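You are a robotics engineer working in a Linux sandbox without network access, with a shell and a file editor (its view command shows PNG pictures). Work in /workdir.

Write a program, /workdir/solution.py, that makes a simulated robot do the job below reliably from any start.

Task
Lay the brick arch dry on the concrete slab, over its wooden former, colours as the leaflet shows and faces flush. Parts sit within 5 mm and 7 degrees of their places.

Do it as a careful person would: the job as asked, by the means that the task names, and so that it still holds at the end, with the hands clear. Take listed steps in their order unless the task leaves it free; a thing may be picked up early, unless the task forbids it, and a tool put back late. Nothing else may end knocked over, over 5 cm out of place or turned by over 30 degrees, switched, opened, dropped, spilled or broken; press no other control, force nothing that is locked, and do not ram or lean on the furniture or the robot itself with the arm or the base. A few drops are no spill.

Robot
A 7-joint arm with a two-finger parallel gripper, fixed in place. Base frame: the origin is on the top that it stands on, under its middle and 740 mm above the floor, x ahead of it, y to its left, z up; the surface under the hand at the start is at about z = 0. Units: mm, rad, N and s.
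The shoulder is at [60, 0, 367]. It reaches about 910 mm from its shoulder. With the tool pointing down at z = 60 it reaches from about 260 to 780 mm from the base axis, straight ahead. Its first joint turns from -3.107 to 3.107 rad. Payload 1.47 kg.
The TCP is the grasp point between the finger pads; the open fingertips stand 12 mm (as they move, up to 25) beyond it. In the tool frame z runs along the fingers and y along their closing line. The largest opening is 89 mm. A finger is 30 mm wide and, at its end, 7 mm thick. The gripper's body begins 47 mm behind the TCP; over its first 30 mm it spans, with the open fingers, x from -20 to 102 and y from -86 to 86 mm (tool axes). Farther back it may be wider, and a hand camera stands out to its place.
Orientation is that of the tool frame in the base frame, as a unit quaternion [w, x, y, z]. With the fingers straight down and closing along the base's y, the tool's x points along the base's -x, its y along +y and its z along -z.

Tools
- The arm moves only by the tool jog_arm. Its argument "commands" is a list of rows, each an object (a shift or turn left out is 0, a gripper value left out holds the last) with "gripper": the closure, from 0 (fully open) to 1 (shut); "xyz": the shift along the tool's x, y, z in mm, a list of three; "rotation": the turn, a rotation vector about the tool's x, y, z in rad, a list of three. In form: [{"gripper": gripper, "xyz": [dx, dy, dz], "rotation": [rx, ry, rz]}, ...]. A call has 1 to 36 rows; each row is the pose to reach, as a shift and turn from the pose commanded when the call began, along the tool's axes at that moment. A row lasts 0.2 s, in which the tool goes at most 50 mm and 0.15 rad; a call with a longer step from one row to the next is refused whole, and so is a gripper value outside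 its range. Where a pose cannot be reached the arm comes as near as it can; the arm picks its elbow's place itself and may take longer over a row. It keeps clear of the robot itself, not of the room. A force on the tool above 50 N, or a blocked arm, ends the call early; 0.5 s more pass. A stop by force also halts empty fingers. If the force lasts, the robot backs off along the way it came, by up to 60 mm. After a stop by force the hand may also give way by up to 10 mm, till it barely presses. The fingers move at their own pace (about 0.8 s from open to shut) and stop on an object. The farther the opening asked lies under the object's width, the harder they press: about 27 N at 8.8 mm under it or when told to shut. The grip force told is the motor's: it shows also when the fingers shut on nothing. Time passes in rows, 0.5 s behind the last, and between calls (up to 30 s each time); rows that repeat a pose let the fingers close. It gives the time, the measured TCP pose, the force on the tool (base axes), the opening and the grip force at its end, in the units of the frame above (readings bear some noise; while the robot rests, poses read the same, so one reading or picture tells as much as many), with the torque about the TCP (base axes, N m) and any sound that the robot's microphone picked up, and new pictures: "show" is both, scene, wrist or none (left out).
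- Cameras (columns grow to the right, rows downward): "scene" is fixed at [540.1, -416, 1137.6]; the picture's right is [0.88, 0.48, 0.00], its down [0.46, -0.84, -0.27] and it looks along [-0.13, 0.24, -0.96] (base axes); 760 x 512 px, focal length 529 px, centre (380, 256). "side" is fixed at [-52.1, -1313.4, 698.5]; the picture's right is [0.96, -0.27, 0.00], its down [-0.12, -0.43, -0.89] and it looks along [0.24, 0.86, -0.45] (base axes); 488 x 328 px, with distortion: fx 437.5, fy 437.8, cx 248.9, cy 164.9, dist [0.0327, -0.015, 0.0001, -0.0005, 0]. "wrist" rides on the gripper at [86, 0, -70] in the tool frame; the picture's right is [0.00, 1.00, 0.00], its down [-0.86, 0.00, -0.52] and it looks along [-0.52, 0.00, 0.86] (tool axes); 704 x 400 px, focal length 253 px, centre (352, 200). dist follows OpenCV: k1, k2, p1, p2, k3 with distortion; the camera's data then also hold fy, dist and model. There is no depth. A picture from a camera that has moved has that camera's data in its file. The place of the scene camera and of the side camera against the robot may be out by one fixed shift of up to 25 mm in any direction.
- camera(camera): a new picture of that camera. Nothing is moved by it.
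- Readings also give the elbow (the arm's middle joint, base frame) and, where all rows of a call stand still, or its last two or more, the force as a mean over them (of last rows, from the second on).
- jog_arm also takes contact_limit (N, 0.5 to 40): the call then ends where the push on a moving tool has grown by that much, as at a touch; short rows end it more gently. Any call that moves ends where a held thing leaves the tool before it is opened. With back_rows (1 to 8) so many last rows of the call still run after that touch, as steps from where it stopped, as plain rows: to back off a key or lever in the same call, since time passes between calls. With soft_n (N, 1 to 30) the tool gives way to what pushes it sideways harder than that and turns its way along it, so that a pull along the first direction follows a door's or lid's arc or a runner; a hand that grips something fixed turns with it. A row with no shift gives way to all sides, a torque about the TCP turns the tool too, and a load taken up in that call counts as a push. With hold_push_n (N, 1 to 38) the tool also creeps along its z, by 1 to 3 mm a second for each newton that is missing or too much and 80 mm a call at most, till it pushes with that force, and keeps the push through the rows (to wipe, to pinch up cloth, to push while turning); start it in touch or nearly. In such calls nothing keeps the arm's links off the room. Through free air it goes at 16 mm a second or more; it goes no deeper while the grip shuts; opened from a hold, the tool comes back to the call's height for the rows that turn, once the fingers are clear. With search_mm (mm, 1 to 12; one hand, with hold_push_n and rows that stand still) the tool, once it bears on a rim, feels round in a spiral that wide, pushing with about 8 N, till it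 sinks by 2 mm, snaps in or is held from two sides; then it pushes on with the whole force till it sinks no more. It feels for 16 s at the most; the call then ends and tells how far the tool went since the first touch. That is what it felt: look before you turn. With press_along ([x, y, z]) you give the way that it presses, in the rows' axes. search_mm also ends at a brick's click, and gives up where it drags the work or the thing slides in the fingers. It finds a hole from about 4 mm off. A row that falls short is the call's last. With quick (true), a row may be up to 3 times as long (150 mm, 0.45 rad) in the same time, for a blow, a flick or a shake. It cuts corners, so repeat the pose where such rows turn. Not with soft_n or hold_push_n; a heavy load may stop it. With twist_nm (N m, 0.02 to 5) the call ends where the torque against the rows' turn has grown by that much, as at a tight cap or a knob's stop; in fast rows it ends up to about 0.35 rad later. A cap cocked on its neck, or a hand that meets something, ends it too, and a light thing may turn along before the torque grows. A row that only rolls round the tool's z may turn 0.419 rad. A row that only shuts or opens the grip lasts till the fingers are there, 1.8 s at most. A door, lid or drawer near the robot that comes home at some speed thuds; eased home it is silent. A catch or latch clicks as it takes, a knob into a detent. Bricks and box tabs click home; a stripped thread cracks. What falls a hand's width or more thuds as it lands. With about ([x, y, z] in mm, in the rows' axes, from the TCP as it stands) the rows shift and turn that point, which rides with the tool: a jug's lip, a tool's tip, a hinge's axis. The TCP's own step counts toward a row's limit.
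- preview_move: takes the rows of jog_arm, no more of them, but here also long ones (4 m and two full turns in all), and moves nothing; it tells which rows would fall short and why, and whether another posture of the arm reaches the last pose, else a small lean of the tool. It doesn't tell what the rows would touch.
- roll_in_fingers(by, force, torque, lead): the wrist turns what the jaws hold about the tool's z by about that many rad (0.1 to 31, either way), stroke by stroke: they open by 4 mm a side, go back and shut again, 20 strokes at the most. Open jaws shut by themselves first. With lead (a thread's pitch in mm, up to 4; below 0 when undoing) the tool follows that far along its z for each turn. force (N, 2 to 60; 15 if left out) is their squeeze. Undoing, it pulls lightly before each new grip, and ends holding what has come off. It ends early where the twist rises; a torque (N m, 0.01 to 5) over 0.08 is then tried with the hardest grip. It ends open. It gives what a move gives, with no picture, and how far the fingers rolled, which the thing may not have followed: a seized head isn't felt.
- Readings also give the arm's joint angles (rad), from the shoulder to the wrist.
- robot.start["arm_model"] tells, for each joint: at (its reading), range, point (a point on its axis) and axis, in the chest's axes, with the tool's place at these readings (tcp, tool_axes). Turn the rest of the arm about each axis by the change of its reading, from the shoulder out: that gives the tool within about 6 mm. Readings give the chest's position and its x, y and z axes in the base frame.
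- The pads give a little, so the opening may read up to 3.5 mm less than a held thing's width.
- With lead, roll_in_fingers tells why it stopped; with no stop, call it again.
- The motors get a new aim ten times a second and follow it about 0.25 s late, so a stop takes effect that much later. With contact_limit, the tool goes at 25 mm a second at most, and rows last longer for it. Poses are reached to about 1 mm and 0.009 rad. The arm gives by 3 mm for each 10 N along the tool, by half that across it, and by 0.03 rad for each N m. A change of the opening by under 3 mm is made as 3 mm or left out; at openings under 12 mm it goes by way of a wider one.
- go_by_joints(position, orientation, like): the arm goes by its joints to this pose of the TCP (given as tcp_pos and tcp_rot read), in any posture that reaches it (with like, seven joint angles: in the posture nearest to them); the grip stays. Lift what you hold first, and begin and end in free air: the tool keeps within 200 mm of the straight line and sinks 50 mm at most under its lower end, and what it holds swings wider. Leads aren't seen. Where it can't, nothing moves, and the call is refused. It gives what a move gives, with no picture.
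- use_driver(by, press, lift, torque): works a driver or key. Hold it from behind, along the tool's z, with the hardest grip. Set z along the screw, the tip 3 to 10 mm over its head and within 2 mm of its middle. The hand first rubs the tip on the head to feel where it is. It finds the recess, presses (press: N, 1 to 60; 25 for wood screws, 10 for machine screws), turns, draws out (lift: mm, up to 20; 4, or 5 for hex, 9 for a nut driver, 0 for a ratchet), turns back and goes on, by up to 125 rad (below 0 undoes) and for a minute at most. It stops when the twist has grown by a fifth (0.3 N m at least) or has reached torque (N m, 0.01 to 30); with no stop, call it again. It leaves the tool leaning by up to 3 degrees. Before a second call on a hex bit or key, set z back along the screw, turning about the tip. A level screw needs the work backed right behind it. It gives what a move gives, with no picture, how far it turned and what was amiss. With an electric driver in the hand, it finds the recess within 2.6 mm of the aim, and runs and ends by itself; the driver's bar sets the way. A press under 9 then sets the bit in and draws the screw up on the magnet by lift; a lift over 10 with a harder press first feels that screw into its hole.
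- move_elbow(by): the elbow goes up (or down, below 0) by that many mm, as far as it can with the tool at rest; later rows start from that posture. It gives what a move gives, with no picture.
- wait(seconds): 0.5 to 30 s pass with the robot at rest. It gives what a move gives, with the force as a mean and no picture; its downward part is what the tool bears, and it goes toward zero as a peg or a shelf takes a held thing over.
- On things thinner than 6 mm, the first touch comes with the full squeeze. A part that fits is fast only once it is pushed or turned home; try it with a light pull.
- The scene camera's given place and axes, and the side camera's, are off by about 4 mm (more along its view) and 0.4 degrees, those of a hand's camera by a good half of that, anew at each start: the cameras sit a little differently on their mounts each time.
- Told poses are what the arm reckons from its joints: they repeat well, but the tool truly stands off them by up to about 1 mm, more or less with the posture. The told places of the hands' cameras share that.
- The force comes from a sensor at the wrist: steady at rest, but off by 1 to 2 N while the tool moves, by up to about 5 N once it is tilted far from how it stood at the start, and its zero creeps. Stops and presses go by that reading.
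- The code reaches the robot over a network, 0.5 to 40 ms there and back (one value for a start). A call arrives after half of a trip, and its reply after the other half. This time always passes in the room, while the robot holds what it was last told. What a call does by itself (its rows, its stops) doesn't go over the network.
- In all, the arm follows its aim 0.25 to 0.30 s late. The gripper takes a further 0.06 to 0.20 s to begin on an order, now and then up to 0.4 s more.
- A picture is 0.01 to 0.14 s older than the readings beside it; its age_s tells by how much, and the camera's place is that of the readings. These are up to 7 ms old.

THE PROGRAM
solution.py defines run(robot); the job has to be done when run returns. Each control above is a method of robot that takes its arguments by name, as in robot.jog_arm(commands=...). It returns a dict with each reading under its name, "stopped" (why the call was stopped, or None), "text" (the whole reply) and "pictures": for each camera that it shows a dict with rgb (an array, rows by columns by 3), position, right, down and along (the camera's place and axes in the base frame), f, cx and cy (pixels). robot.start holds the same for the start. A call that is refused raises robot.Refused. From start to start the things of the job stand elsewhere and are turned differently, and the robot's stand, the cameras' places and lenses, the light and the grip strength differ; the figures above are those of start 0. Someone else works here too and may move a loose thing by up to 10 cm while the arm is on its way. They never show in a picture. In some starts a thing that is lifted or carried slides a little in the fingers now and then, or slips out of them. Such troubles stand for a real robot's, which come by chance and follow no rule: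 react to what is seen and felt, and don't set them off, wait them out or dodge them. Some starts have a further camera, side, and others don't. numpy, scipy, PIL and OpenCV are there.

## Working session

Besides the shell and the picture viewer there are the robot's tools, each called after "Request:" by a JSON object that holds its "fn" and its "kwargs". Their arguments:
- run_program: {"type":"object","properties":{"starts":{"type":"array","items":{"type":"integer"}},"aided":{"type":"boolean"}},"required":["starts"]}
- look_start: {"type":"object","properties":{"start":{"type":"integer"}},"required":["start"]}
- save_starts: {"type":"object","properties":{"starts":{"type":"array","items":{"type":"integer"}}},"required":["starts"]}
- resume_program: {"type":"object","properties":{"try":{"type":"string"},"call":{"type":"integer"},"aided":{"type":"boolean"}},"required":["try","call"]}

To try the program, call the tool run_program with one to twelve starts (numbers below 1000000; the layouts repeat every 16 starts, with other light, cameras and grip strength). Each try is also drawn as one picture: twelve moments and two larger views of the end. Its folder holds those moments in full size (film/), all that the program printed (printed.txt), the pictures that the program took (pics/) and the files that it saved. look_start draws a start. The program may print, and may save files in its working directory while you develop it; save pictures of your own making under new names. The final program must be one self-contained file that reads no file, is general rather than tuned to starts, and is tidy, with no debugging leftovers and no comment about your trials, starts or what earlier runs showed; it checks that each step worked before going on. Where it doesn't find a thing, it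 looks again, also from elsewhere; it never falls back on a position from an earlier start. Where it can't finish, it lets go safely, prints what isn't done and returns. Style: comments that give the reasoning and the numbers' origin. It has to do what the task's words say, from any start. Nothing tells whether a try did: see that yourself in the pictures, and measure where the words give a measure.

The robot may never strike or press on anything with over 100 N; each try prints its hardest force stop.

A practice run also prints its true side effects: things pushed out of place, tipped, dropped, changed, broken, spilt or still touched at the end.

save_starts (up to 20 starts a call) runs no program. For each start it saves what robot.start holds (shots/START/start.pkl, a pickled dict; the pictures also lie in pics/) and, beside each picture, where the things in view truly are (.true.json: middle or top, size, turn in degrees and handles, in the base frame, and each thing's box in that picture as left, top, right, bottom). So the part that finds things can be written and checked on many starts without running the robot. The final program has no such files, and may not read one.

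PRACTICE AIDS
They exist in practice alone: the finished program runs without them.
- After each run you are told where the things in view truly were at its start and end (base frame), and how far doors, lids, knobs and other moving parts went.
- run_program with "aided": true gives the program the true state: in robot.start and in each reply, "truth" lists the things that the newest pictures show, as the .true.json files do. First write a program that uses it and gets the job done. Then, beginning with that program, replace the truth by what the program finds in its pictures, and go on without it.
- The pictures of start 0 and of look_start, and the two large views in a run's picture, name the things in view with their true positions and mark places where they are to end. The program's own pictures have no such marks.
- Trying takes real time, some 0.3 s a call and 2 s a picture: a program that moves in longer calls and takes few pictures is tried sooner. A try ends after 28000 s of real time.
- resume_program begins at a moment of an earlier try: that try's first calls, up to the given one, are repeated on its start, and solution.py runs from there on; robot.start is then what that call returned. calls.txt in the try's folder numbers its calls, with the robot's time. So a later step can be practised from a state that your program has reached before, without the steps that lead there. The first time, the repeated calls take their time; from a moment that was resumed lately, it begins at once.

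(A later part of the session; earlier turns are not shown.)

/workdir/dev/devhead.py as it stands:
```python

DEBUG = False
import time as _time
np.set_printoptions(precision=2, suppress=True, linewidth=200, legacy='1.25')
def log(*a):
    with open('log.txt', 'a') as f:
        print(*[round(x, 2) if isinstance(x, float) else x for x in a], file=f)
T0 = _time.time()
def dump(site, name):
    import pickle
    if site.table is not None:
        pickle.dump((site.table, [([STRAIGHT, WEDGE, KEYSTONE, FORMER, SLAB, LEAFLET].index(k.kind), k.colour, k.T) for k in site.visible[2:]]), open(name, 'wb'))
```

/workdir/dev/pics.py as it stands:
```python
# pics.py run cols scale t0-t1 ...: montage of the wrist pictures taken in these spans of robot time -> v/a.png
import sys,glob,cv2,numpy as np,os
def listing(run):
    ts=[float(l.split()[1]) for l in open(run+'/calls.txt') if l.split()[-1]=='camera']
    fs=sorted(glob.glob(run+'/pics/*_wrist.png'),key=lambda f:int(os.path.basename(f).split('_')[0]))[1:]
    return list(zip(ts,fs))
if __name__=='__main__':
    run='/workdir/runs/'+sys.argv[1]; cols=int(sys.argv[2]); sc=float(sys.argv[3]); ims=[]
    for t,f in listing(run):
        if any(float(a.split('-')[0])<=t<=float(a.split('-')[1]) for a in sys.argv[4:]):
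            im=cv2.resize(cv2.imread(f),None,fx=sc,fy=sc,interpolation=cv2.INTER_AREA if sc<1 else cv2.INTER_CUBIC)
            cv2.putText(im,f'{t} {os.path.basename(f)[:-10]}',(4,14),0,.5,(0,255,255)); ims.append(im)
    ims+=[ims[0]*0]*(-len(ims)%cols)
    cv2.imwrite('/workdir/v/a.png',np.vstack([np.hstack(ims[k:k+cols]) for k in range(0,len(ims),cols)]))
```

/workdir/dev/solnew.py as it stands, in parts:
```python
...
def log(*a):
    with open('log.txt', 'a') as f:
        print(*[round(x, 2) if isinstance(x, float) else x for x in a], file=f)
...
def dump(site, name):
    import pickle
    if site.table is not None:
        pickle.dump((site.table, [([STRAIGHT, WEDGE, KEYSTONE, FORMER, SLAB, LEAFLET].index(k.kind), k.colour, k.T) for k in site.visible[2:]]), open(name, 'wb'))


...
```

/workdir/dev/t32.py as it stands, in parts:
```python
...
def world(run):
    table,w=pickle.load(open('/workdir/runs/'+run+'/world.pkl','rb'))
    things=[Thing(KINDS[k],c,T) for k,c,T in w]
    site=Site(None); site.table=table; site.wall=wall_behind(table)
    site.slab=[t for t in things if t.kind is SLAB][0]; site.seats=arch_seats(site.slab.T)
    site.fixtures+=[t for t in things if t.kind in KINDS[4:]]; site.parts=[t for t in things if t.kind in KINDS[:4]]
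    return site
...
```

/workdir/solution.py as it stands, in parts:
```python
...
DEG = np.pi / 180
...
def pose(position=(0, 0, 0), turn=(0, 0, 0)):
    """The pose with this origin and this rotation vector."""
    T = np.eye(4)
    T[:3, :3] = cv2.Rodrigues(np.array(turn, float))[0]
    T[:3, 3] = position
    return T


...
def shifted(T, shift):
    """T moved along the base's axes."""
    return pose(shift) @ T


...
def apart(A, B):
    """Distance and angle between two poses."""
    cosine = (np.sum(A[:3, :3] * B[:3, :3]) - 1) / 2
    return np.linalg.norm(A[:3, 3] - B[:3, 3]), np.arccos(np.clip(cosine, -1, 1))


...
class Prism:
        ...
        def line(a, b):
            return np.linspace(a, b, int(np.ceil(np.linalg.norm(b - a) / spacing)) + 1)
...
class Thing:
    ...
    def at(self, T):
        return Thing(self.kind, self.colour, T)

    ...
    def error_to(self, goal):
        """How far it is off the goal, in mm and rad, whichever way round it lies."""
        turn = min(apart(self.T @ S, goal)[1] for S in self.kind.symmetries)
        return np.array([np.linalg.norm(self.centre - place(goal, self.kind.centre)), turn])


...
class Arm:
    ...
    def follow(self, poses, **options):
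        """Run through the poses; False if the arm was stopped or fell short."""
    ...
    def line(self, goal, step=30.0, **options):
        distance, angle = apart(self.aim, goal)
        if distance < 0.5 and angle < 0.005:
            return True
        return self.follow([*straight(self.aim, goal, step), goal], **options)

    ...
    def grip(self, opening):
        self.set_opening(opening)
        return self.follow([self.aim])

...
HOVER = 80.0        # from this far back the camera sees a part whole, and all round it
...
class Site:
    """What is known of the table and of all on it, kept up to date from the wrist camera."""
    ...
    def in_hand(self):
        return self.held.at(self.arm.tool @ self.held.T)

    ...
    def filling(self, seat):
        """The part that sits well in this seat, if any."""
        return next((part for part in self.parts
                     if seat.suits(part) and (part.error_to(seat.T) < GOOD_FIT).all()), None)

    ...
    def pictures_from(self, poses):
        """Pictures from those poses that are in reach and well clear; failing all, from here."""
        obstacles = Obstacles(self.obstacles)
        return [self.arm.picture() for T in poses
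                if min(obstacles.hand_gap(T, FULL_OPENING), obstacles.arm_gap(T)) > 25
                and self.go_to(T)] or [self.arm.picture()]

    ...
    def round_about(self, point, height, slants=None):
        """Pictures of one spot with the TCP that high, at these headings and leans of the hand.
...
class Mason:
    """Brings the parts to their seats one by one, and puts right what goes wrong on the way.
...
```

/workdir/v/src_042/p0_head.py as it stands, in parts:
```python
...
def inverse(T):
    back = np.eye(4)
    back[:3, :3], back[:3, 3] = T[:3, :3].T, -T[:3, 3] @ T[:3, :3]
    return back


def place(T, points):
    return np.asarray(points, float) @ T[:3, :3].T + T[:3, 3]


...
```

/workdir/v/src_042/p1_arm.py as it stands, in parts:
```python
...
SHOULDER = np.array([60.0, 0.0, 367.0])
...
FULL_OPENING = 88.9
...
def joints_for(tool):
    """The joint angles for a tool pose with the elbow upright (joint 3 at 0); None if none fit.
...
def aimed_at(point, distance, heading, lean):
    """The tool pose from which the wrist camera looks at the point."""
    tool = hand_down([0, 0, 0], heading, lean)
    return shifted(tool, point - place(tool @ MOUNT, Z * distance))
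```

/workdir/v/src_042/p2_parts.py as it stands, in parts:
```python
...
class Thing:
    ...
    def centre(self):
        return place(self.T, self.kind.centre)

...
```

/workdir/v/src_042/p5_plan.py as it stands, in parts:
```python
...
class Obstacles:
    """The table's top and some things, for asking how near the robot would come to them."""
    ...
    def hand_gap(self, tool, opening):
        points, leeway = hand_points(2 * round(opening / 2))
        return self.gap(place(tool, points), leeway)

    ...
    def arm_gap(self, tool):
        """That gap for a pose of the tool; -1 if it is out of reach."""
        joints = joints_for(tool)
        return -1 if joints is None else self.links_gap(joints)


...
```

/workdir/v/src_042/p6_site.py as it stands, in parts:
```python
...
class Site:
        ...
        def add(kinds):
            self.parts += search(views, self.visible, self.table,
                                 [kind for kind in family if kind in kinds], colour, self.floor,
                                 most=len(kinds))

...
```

```bash
cd /workdir && python3 dev/pics.py 042_start1712 4 0.55 419-452 627-700 && ls runs/042_start1712/film && awk '$2>655 && $2<686' runs/042_start1712/calls.txt | tr '\n' ';'
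```

```text
00_0s.png
01_25s.png
02_64s.png
03_117s.png
04_153s.png
05_193s.png
06_275s.png
07_341s.png
08_424s.png
09_526s.png
10_720s.png
11_825s.png
470 657.0 s jog_arm;471 657.1 s camera;472 658.7 s jog_arm;473 660.7 s jog_arm;474 666.0 s go_by_joints;475 666.0 s preview_move;476 666.0 s camera;477 667.0 s jog_arm;478 670.4 s jog_arm;479 671.6 s jog_arm;480 673.5 s jog_arm;481 674.9 s jog_arm;482 676.2 s go_by_joints;483 677.4 s go_by_joints;484 678.2 s jog_arm;485 681.4 s jog_arm;486 682.7 s jog_arm;487 684.7 s go_by_joints;488 684.7 s camera;
```

View /workdir/v/a.png

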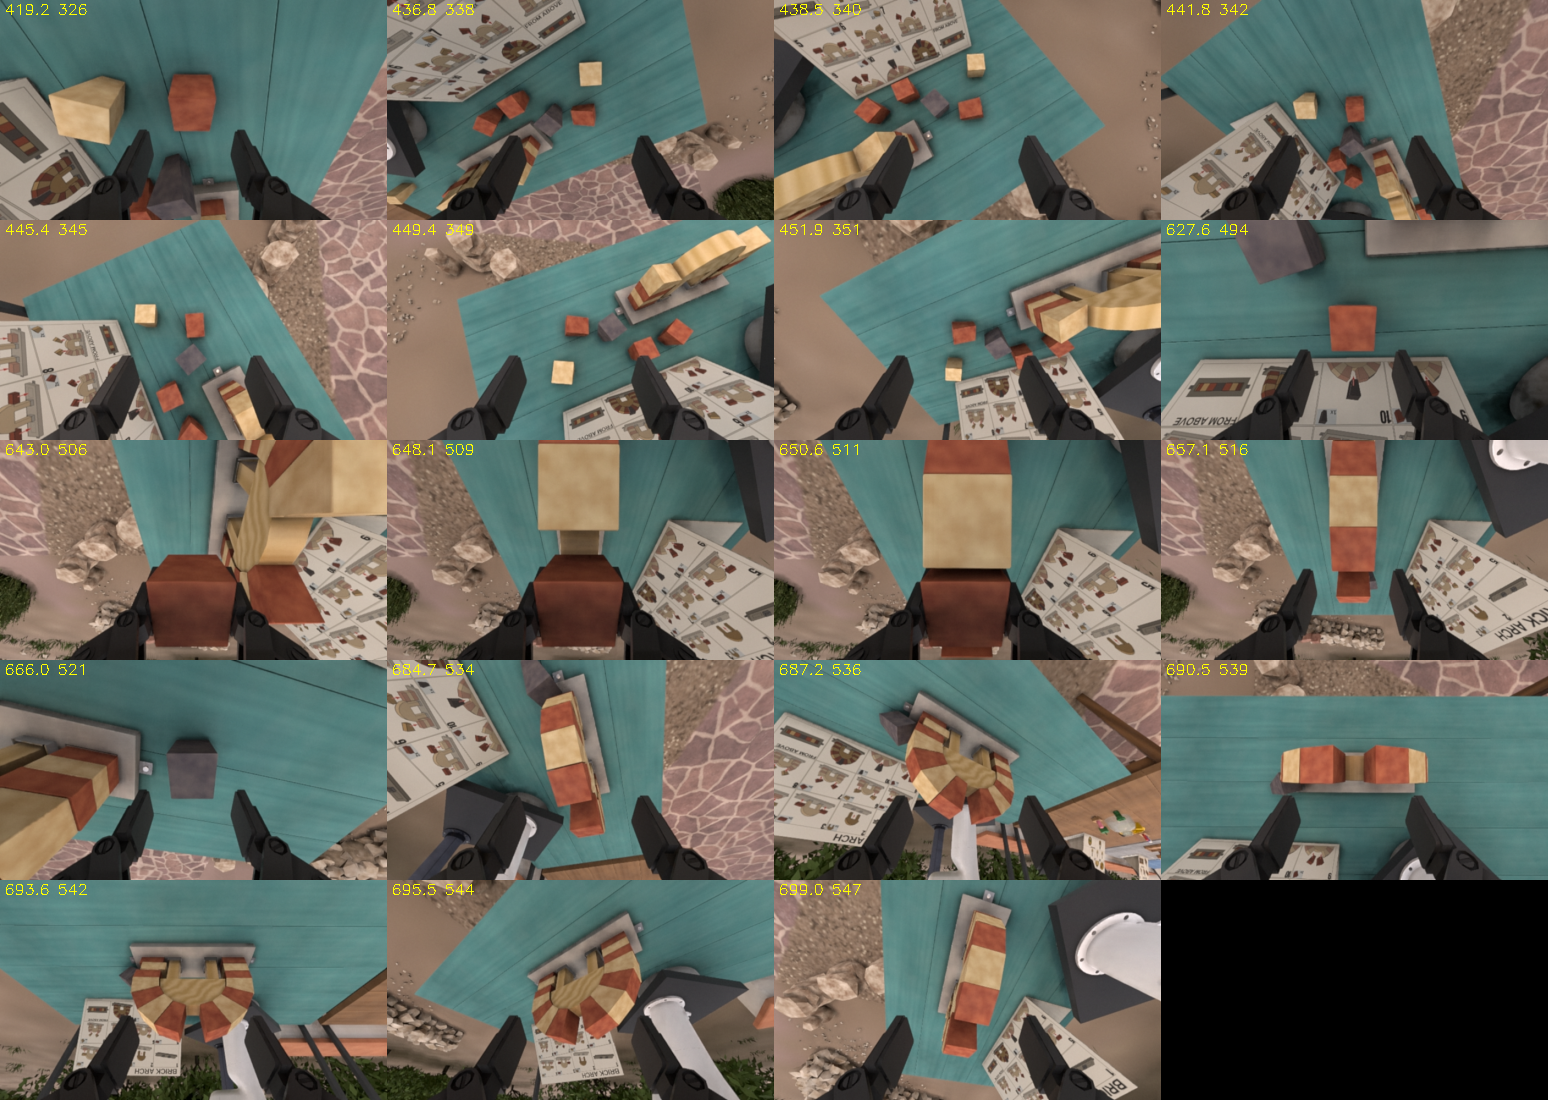

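```bash
cd /workdir && cat build.sh; cat dev/inject2.py | head -40; grep -n -A14 'def aimed_at' src/*.py; cat src/p1_arm.py | head -5; sed -n 1,120p src/p4_motion.py
```

```text
#!/bin/bash
# build.sh [final] [extra files]: concatenates the parts into solution.py
cd /workdir
if [ "$1" = final ]; then cat src/p*.py | grep -v '#DEV' > solution.py
else cat src/p0_head.py dev/devhead.py $(ls src/p*.py | tail -n +2) "$@" > solution.py; fi
python3 -m py_compile solution.py && wc -l solution.py


# practice only: corrupts knowledge, or drops a brick behind the arch, to exercise the recovery
_run = run
def run(robot):
    done = set(); choose, put = Mason.choose, Mason.put
    def bad_choose(self, seat, laid):
        k = laid.index(None); site = self.site
        if k == 12 and 'sink' not in done:
            done.add('sink')
            for p in site.parts:
                if seat.suits(p) and p not in laid:
                    log('  INJECT sink', p.centre); p.T = pose(p.centre - 45 * Z, X * .3) @ shifted(p.T, -p.centre)
        return choose(self, seat, laid)
    def bad_put(self, seat):
        site, arm = self.site, self.arm; k = self.laid().index(None)
        if k == 4 and 'drop' not in done and site.slab.centre[0] < 320:
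            done.add('drop')
            for h in range(140, 400, 20):
                T = hand_down([200, site.slab.centre[1] - 15, h], np.pi / 2)
                o = Obstacles(site.obstacles)
                if min(o.hand_gap(T, 80), o.arm_gap(T)) > 22 and site.go_to(T): break
            log('  INJECT drop', site.in_hand.centre); w = arm.wanted; arm.grip(w + 28); arm.grip(w)
            return self.still_holding() and False
        if k == 9 and 'hold' not in done and site.on_slab(seat):
            done.add('hold'); log('  INJECT hold')
            site.go_over(offered(seat) @ inverse(site.held.T))
            if not self.still_holding(): return False
            site.held = site.held.at(pose([0, 0, 20], Y * .5) @ site.held.T)
            keep = Site.measure_held; Site.measure_held = lambda s, v: True
            self.unload(); Site.measure_held = keep
            return False
        return put(self, seat)
    Mason.choose, Mason.put = bad_choose, bad_put
    _run(robot)
src/p1_arm.py:64:def aimed_at(point, distance, heading, lean):
src/p1_arm.py-65-    """The tool pose from which the wrist camera looks at the point."""
src/p1_arm.py-66-    tool = hand_down([0, 0, 0], heading, lean)
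src/p1_arm.py-67-    return shifted(tool, point - place(tool @ MOUNT, Z * distance))


# ---------------------------------------------------------------------------------------------
# The arm and the hand
# ---------------------------------------------------------------------------------------------


# ---------------------------------------------------------------------------------------------
# Moving
# ---------------------------------------------------------------------------------------------

def straight(A, B, step=30.0):
    """Rows from A to B along a straight line, starting and ending slowly.

    A cosine's fastest part is pi / 2 times its mean. It stays below step mm and 0.135 rad a row,
    inside the 50 mm and 0.15 rad that jog_arm allows.
    """
    distance, angle = apart(A, B)
    rows = int(np.ceil(np.pi / 2 * max(distance / step, angle / 0.135, 0.5)))
    turn, shift = turn_of(inverse(A) @ B), B[:3, 3] - A[:3, 3]
    return [shifted(A @ pose(turn=turn * share), shift * share)
            for share in (1 - np.cos(np.pi * np.arange(1, rows + 1) / rows)) / 2]


def joint_steps(first, last):
    """Even steps between two postures; the weights keep each under 40 mm and 0.125 rad."""
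    return np.linspace(first, last, int(abs(last - first) @ [25, 25, 25, 20, 9, 10, 8]) + 2)


def thinned(items, count):
    """At most that many of the items, evenly picked, the first and the last among them."""
    return [items[round(k)] for k in np.linspace(0, len(items) - 1, min(len(items), count))]


class Arm:
    """The robot's controls, in poses of the base frame."""

    def __init__(self, robot):
        self.robot = robot
        self.set_opening(FULL_OPENING)
        self.read(robot.start)
        self.aim = self.tool

    def read(self, reply):
        w, x, y, z = reply["tcp_rot"]
        self.tool = pose(reply["tcp_pos"], Rotation.from_quat([x, y, z, w]).as_rotvec())
        self.force = np.array(reply["force"], float)
        self.opening = reply["grip_width"]
        self.joints = np.array(reply["joint angles"], float)
        self.stopped = reply["stopped"]
        self.elbow = np.array(reply["elbow"], float)  #DEV
        self.time = reply["t"]  #DEV

    def rows(self, poses):
        steps = [inverse(self.aim) @ T for T in poses]
        return [{"gripper": self.closure, "xyz": T[:3, 3].tolist(), "rotation": turn_of(T).tolist()}
                for T in steps]

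    def follow(self, poses, **options):
        """Run through the poses; False if the arm was stopped or fell short."""
        for first in range(0, len(poses), 36):
            batch = poses[first:first + 36]
            self.read(self.robot.jog_arm(commands=self.rows(batch), **options))
            log('    jog', self.time, len(batch), self.tool[:3, 3], 'err', self.tool[:3, 3] - batch[-1][:3, 3], apart(self.tool, batch[-1])[1] * 1000, 'F', self.force, 'w', self.opening, 'elb', None if joints_for(self.tool) is None else round(np.linalg.norm(links(joints_for(self.tool))[1] - self.elbow)), self.stopped or '')  #DEV
            if not self.arrived(batch[-1]):
                return False
        return True

    def arrived(self, goal):
        """Whether a move ended at its goal; also notes the pose that the next one starts from.

        That pose is not told and shifts at each stop, so half of what the arm ends off its goal
        is put down to that. At some 8 times the told accuracy it has truly fallen short.
        """
        distance, angle = apart(self.tool, goal)
        there = not self.stopped and distance < 8 and angle < 0.06
        off = inverse(goal) @ self.tool
        self.aim = goal @ pose(off[:3, 3] / 2, turn_of(off) / 2) if there else self.tool
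        return there

    def swing(self, joints):
        """Turn the joints evenly to these angles; False if the arm did not get there.

        Long jogs would let the elbow wander. Hops of 0.9 rad at most keep the hand well within
        the 200 mm round the straight line that go_by_joints allows, so it needs no detour.
        """
        hops = int(abs(joints - self.joints)[:6].max() / 0.9) + 1
        for hop in np.linspace(self.joints, joints, hops + 1)[1:]:
            goal = links(hop)[0]
            x, y, z, w = Rotation.from_matrix(goal[:3, :3]).as_quat()
            try:
                self.read(self.robot.go_by_joints(position=goal[:3, 3].tolist(),
                                                  orientation=[w, x, y, z], like=hop.tolist()))
            except self.robot.Refused:
                log('  REFUSED', self.joints, hop)  #DEV
                # The same way for the hand, with the posture left to the arm.
                return self.follow([links(q)[0] for q in joint_steps(self.joints, joints)])
            log('    jog swing', self.time, self.tool[:3, 3], 'err', self.tool[:3, 3] - goal[:3, 3], apart(self.tool, goal)[1] * 1000, 'jerr', abs(self.joints - hop).max(), 'w', self.opening, self.stopped or '')  #DEV
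            if not self.arrived(goal):
                return False
        return True

    def can_follow(self, poses):
        """Whether the arm's own control finds all these poses in reach, one after the other."""
        reply = self.robot.preview_move(commands=self.rows(poses))
        if "short" in reply["text"]: log('  preview', self.joints, reply["text"][:400])  #DEV
        return "short" not in reply["text"]

    def line(self, goal, step=30.0, **options):
        distance, angle = apart(self.aim, goal)
        if distance < 0.5 and angle < 0.005:
            return True
        return self.follow([*straight(self.aim, goal, step), goal], **options)

    def set_opening(self, opening):
        """Ask for this opening from the next row on; the table is the gripper's own curve."""
        self.wanted = opening
        self.closure = float(np.interp(opening, [0, 36, 52.8, 70.7, 88.8], [1, 0.6, 0.4, 0.2, 0]))

    def grip(self, opening):
        self.set_opening(opening)
        return self.follow([self.aim])

    def picture(self):
        return dict(self.robot.camera(camera="wrist")["pictures"]["wrist"], opening=self.opening)
```

```bash
cd /workdir && cat > dev/t61.py <<'E'
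# which low views of the piers can the arm take?
import sys; sys.path.insert(0,'/workdir/dev'); from t32 import *
seen=set()
for k,run in sorted(RUNS.items()):
    site=world(run); key=tuple((site.slab.centre[:2]/20).round())
    if key in seen: continue
    seen.add(key); site.parts=[Thing(s.kind,s.colour,s.T) for s in site.seats]; o=Obstacles(site.obstacles)
    face=site.slab.T[:3,1]*np.sign(site.slab.T[:3,1]@(site.slab.centre-SHOULDER)); facing=np.arctan2(face[1],face[0])
    print(k,site.slab.centre.round())
    for lean in (-.2,-.4,-.6):
        for d in (200,250,300):
            out=[]
            for x in (-120,0,120):
                T=aimed_at(place(site.slab.T,[x,0,70]),d,facing,lean); q=joints_for(T)
                out.append((q is not None,int(o.hand_gap(T,FULL_OPENING)),int(min(o.arm_gap(T),999)) if q is not None else None))
            print('   ',lean,d,'tcp',place(inverse(site.slab.T),T[:3,3]).round()[1:],out)
E
python3 dev/t61.py solnew
```

```text
0 [364. -67.  10.]
    -0.2 200 tcp [-38. 165.] [(True, -5, 40), (True, -10, 40), (True, -5, 40)]
    -0.2 250 tcp [-71. 202.] [(True, 29, 40), (True, 28, 40), (True, 29, 40)]
    -0.2 300 tcp [-105.  239.] [(True, 40, 40), (True, 40, 40), (True, 40, 40)]
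    -0.4 200 tcp [-56. 156.] [(True, 12, 40), (True, 5, 40), (True, 12, 40)]
    -0.4 250 tcp [-96. 185.] [(True, 40, 40), (True, 40, 40), (True, 40, 40)]
    -0.4 300 tcp [-137.  214.] [(True, 40, 40), (True, 40, 40), (True, 40, 40)]
    -0.6 200 tcp [-72. 143.] [(True, 27, 40), (True, 30, 40), (True, 27, 40)]
    -0.6 250 tcp [-117.  164.] [(True, 40, 40), (True, 40, 40), (True, 40, 40)]
    -0.6 300 tcp [-163.  184.] [(True, 40, 40), (True, 40, 40), (True, 40, 40)]
1 [306. 111.  10.]
    -0.2 200 tcp [-37. 165.] [(True, -5, 40), (True, -10, 40), (True, -5, 40)]
    -0.2 250 tcp [-71. 202.] [(True, 29, 40), (True, 28, 40), (True, 29, 40)]
    -0.2 300 tcp [-105.  239.] [(True, 40, 40), (True, 40, 40), (True, 40, 40)]
    -0.4 200 tcp [-56. 156.] [(True, 11, 40), (True, 5, 40), (True, 11, 40)]
    -0.4 250 tcp [-96. 185.] [(True, 40, 40), (True, 40, 40), (True, 40, 40)]
    -0.4 300 tcp [-137.  215.] [(True, 40, 40), (True, 40, 40), (True, 40, 40)]
    -0.6 200 tcp [-72. 143.] [(True, 27, 40), (True, 30, 40), (True, 27, 40)]
    -0.6 250 tcp [-117.  164.] [(True, 40, 40), (True, 40, 40), (True, 40, 40)]
    -0.6 300 tcp [-163.  185.] [(True, 40, 40), (True, 40, 40), (True, 40, 40)]
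2 [305. 159.  12.]
    -0.2 200 tcp [-37. 165.] [(True, -5, 40), (True, -10, 40), (True, -5, 40)]
    -0.2 250 tcp [-71. 202.] [(True, 29, 40), (True, 28, 40), (True, 29, 40)]
    -0.2 300 tcp [-105.  239.] [(True, 40, 40), (True, 40, 40), (True, 40, 40)]
    -0.4 200 tcp [-56. 156.] [(True, 11, 40), (True, 5, 40), (True, 11, 40)]
    -0.4 250 tcp [-96. 185.] [(True, 40, 40), (True, 40, 40), (True, 40, 40)]
    -0.4 300 tcp [-137.  215.] [(True, 40, 40), (True, 40, 40), (True, 40, 40)]
    -0.6 200 tcp [-72. 143.] [(True, 27, 40), (True, 30, 40), (True, 27, 40)]
    -0.6 250 tcp [-117.  164.] [(True, 40, 40), (True, 40, 40), (True, 40, 40)]
    -0.6 300 tcp [-163.  185.] [(True, 40, 40), (True, 40, 40), (True, 40, 40)]
3 [436.   4.  13.]
    -0.2 200 tcp [ 37. 165.] [(True, -5, 40), (True, -10, 40), (True, -5, 40)]
    -0.2 250 tcp [ 71. 202.] [(True, 29, 40), (True, 28, 40), (True, 29, 40)]
    -0.2 300 tcp [105. 239.] [(True, 40, 40), (True, 40, 40), (True, 40, 40)]
    -0.4 200 tcp [ 56. 156.] [(True, 11, 40), (True, 5, 40), (True, 11, 40)]
    -0.4 250 tcp [ 96. 185.] [(True, 40, 40), (True, 40, 40), (True, 40, 40)]
    -0.4 300 tcp [137. 215.] [(True, 40, 40), (True, 40, 40), (True, 40, 40)]
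    -0.6 200 tcp [ 72. 143.] [(True, 27, 40), (True, 30, 40), (True, 27, 40)]
    -0.6 250 tcp [117. 164.] [(True, 40, 40), (True, 40, 40), (True, 40, 40)]
    -0.6 300 tcp [163. 185.] [(True, 40, 40), (True, 40, 40), (True, 40, 40)]
6 [305. 110.  10.]
    -0.2 200 tcp [-38. 165.] [(True, -5, 40), (True, -10, 40), (True, -5, 40)]
    -0.2 250 tcp [-71. 202.] [(True, 29, 40), (True, 28, 40), (True, 29, 40)]
    -0.2 300 tcp [-105.  239.] [(True, 40, 40), (True, 40, 40), (True, 40, 40)]
    -0.4 200 tcp [-56. 156.] [(True, 12, 40), (True, 5, 40), (True, 12, 40)]
    -0.4 250 tcp [-96. 185.] [(True, 40, 40), (True, 40, 40), (True, 40, 40)]
    -0.4 300 tcp [-137.  214.] [(True, 40, 40), (True, 40, 40), (True, 40, 40)]
    -0.6 200 tcp [-72. 143.] [(True, 27, 40), (True, 30, 40), (True, 27, 40)]
    -0.6 250 tcp [-117.  164.] [(True, 40, 40), (True, 40, 40), (True, 40, 40)]
    -0.6 300 tcp [-163.  184.] [(True, 40, 40), (True, 40, 40), (True, 40, 40)]
7 [305. 210.  10.]
    -0.2 200 tcp [-37. 165.] [(True, -5, 40), (True, -11, 40), (True, -5, 40)]
    -0.2 250 tcp [-71. 202.] [(True, 29, 40), (True, 28, 40), (True, 29, 40)]
    -0.2 300 tcp [-105.  239.] [(True, 40, 40), (True, 40, 40), (True, 40, 40)]
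    -0.4 200 tcp [-56. 156.] [(True, 11, 40), (True, 5, 40), (True, 11, 40)]
    -0.4 250 tcp [-96. 185.] [(True, 40, 40), (True, 40, 40), (True, 40, 40)]
    -0.4 300 tcp [-137.  215.] [(True, 40, 40), (True, 40, 40), (True, 40, 40)]
    -0.6 200 tcp [-72. 143.] [(True, 27, 40), (True, 30, 40), (True, 27, 40)]
    -0.6 250 tcp [-117.  164.] [(True, 40, 40), (True, 40, 40), (True, 40, 40)]
    -0.6 300 tcp [-163.  185.] [(True, 40, 40), (True, 40, 40), (True, 40, 40)]
8 [305. 209.  11.]
    -0.2 200 tcp [-37. 165.] [(True, -5, 40), (True, -11, 40), (True, -5, 40)]
    -0.2 250 tcp [-71. 202.] [(True, 28, 40), (True, 28, 40), (True, 28, 40)]
    -0.2 300 tcp [-105.  239.] [(True, 40, 40), (True, 40, 40), (True, 40, 40)]
    -0.4 200 tcp [-55. 156.] [(True, 11, 40), (True, 5, 40), (True, 11, 40)]
    -0.4 250 tcp [-96. 185.] [(True, 40, 40), (True, 40, 40), (True, 40, 40)]
    -0.4 300 tcp [-136.  215.] [(True, 40, 40), (True, 40, 40), (True, 40, 40)]
    -0.6 200 tcp [-71. 143.] [(True, 27, 40), (True, 29, 40), (True, 27, 40)]
    -0.6 250 tcp [-117.  164.] [(True, 40, 40), (True, 40, 40), (True, 40, 40)]
    -0.6 300 tcp [-162.  185.] [(True, 40, 40), (True, 40, 40), (True, 40, 40)]
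```

```bash
cd /workdir && cat > dev/inject3.py <<'E'


# practice only (aided): leaves some bricks off their seats, then photographs the arch from many sides
_run = run
def run(robot):
    rng = np.random.default_rng(int(abs(robot.start["tcp_pos"][0] * 10 + robot.start["tcp_pos"][1] * 1000)))
    let_go, review = Mason.let_go, Site.review
    def bad_let_go(self, on_arch):
        arm, site = self.arm, self.site
        if not on_arch: return let_go(self, on_arch)
        k = min(range(16), key=lambda k: site.in_hand.error_to(site.seats[k].T)[0]); seat = site.seats[k]
        if k and rng.random() < (.45 if k < 9 else .2):
            d, size, mode = np.zeros(3), rng.uniform(4, 11), rng.choice(3, p=[.55, .35, .1]); turn = 0
            if mode == 0 and k < 7: d[0] = size * (rng.choice([-1, 1]) if k < 5 else 1)
            elif mode == 0 and k < 11: d[2] = size
            elif mode == 2 and k < 7: turn = rng.choice([-1, 1]) * rng.uniform(6, 11) * DEG
            else: d[1] = rng.choice([-1, 1]) * min(size, 9)
            if k < 7 and mode == 0 and rng.random() < .5: d[1] = rng.uniform(-3, 3)
            log('  INJECT', k, d, turn / DEG)
            move = seat.T @ pose(d, Z * turn) @ inverse(seat.T); start = arm.aim; up = 2 * seat.way_out
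            arm.follow([shifted(start, up)] * 2); arm.line(shifted(move @ start, up), 3, contact_limit=8); arm.line(shifted(arm.aim, -up), 1, contact_limit=4)
        site.parts.append(site.held.at(seat.T)); site.held = None
        arm.grip(self.width + 14); arm.line(arm.aim @ pose(-Z * HOVER), 20)
    def no_doubt(self, views):
        review(self, views); self.arch_in_doubt = False
    def inspect(self):
        self.arch_in_doubt = False
        if not all(self.filling(s) for s in self.seats): return
        face = self.slab.T[:3, 1] * np.sign(self.slab.T[:3, 1] @ (self.slab.centre - SHOULDER)); facing = np.arctan2(face[1], face[0])
        P = {}
        for h, lean in ((1.3, 0.0), (0.6, -0.3), (0, 0.6), (0, -0.3), (-0.6, -0.3), (-1.3, 0.0)):
            P['high', h, lean] = self.round_about(place(self.slab.T, Z * 110), 330, [(facing + h, lean)])[0]
        along = np.cross(Z, face)
        for x, z, h, lean, d in ((-120, 70, -.6, -.5, 260), (-120, 70, 0, -.5, 250), (-60, 110, 0, -.5, 280), (0, 110, 0, -.5, 280), (60, 110, 0, -.5, 280), (120, 70, 0, -.5, 250), (120, 70, .6, -.5, 260)):
            T = aimed_at(self.slab.T[:3, 3] + x * along + z * Z, d, facing + h, lean)
            p = self.pictures_from([T])[0]; log('  VIEW', x, z, h, apart(self.arm.tool, T)[0]); P['low', x, h] = p
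        truth = robot.camera(camera="scene")["truth"] + robot.camera(camera="wrist")["truth"]
        pickle.dump((self.table, self.balance, self.correction, self.slab.T, self.fixtures[2].T, {k: {a: b for a, b in p.items()} for k, p in P.items()}, truth), open('set.pkl', 'wb'))
    Mason.let_go, Site.review, Site.inspect_arch = bad_let_go, no_doubt, inspect
    _run(robot)
E
./build.sh dev/inject3.py
```

```text
2391 solution.py
```

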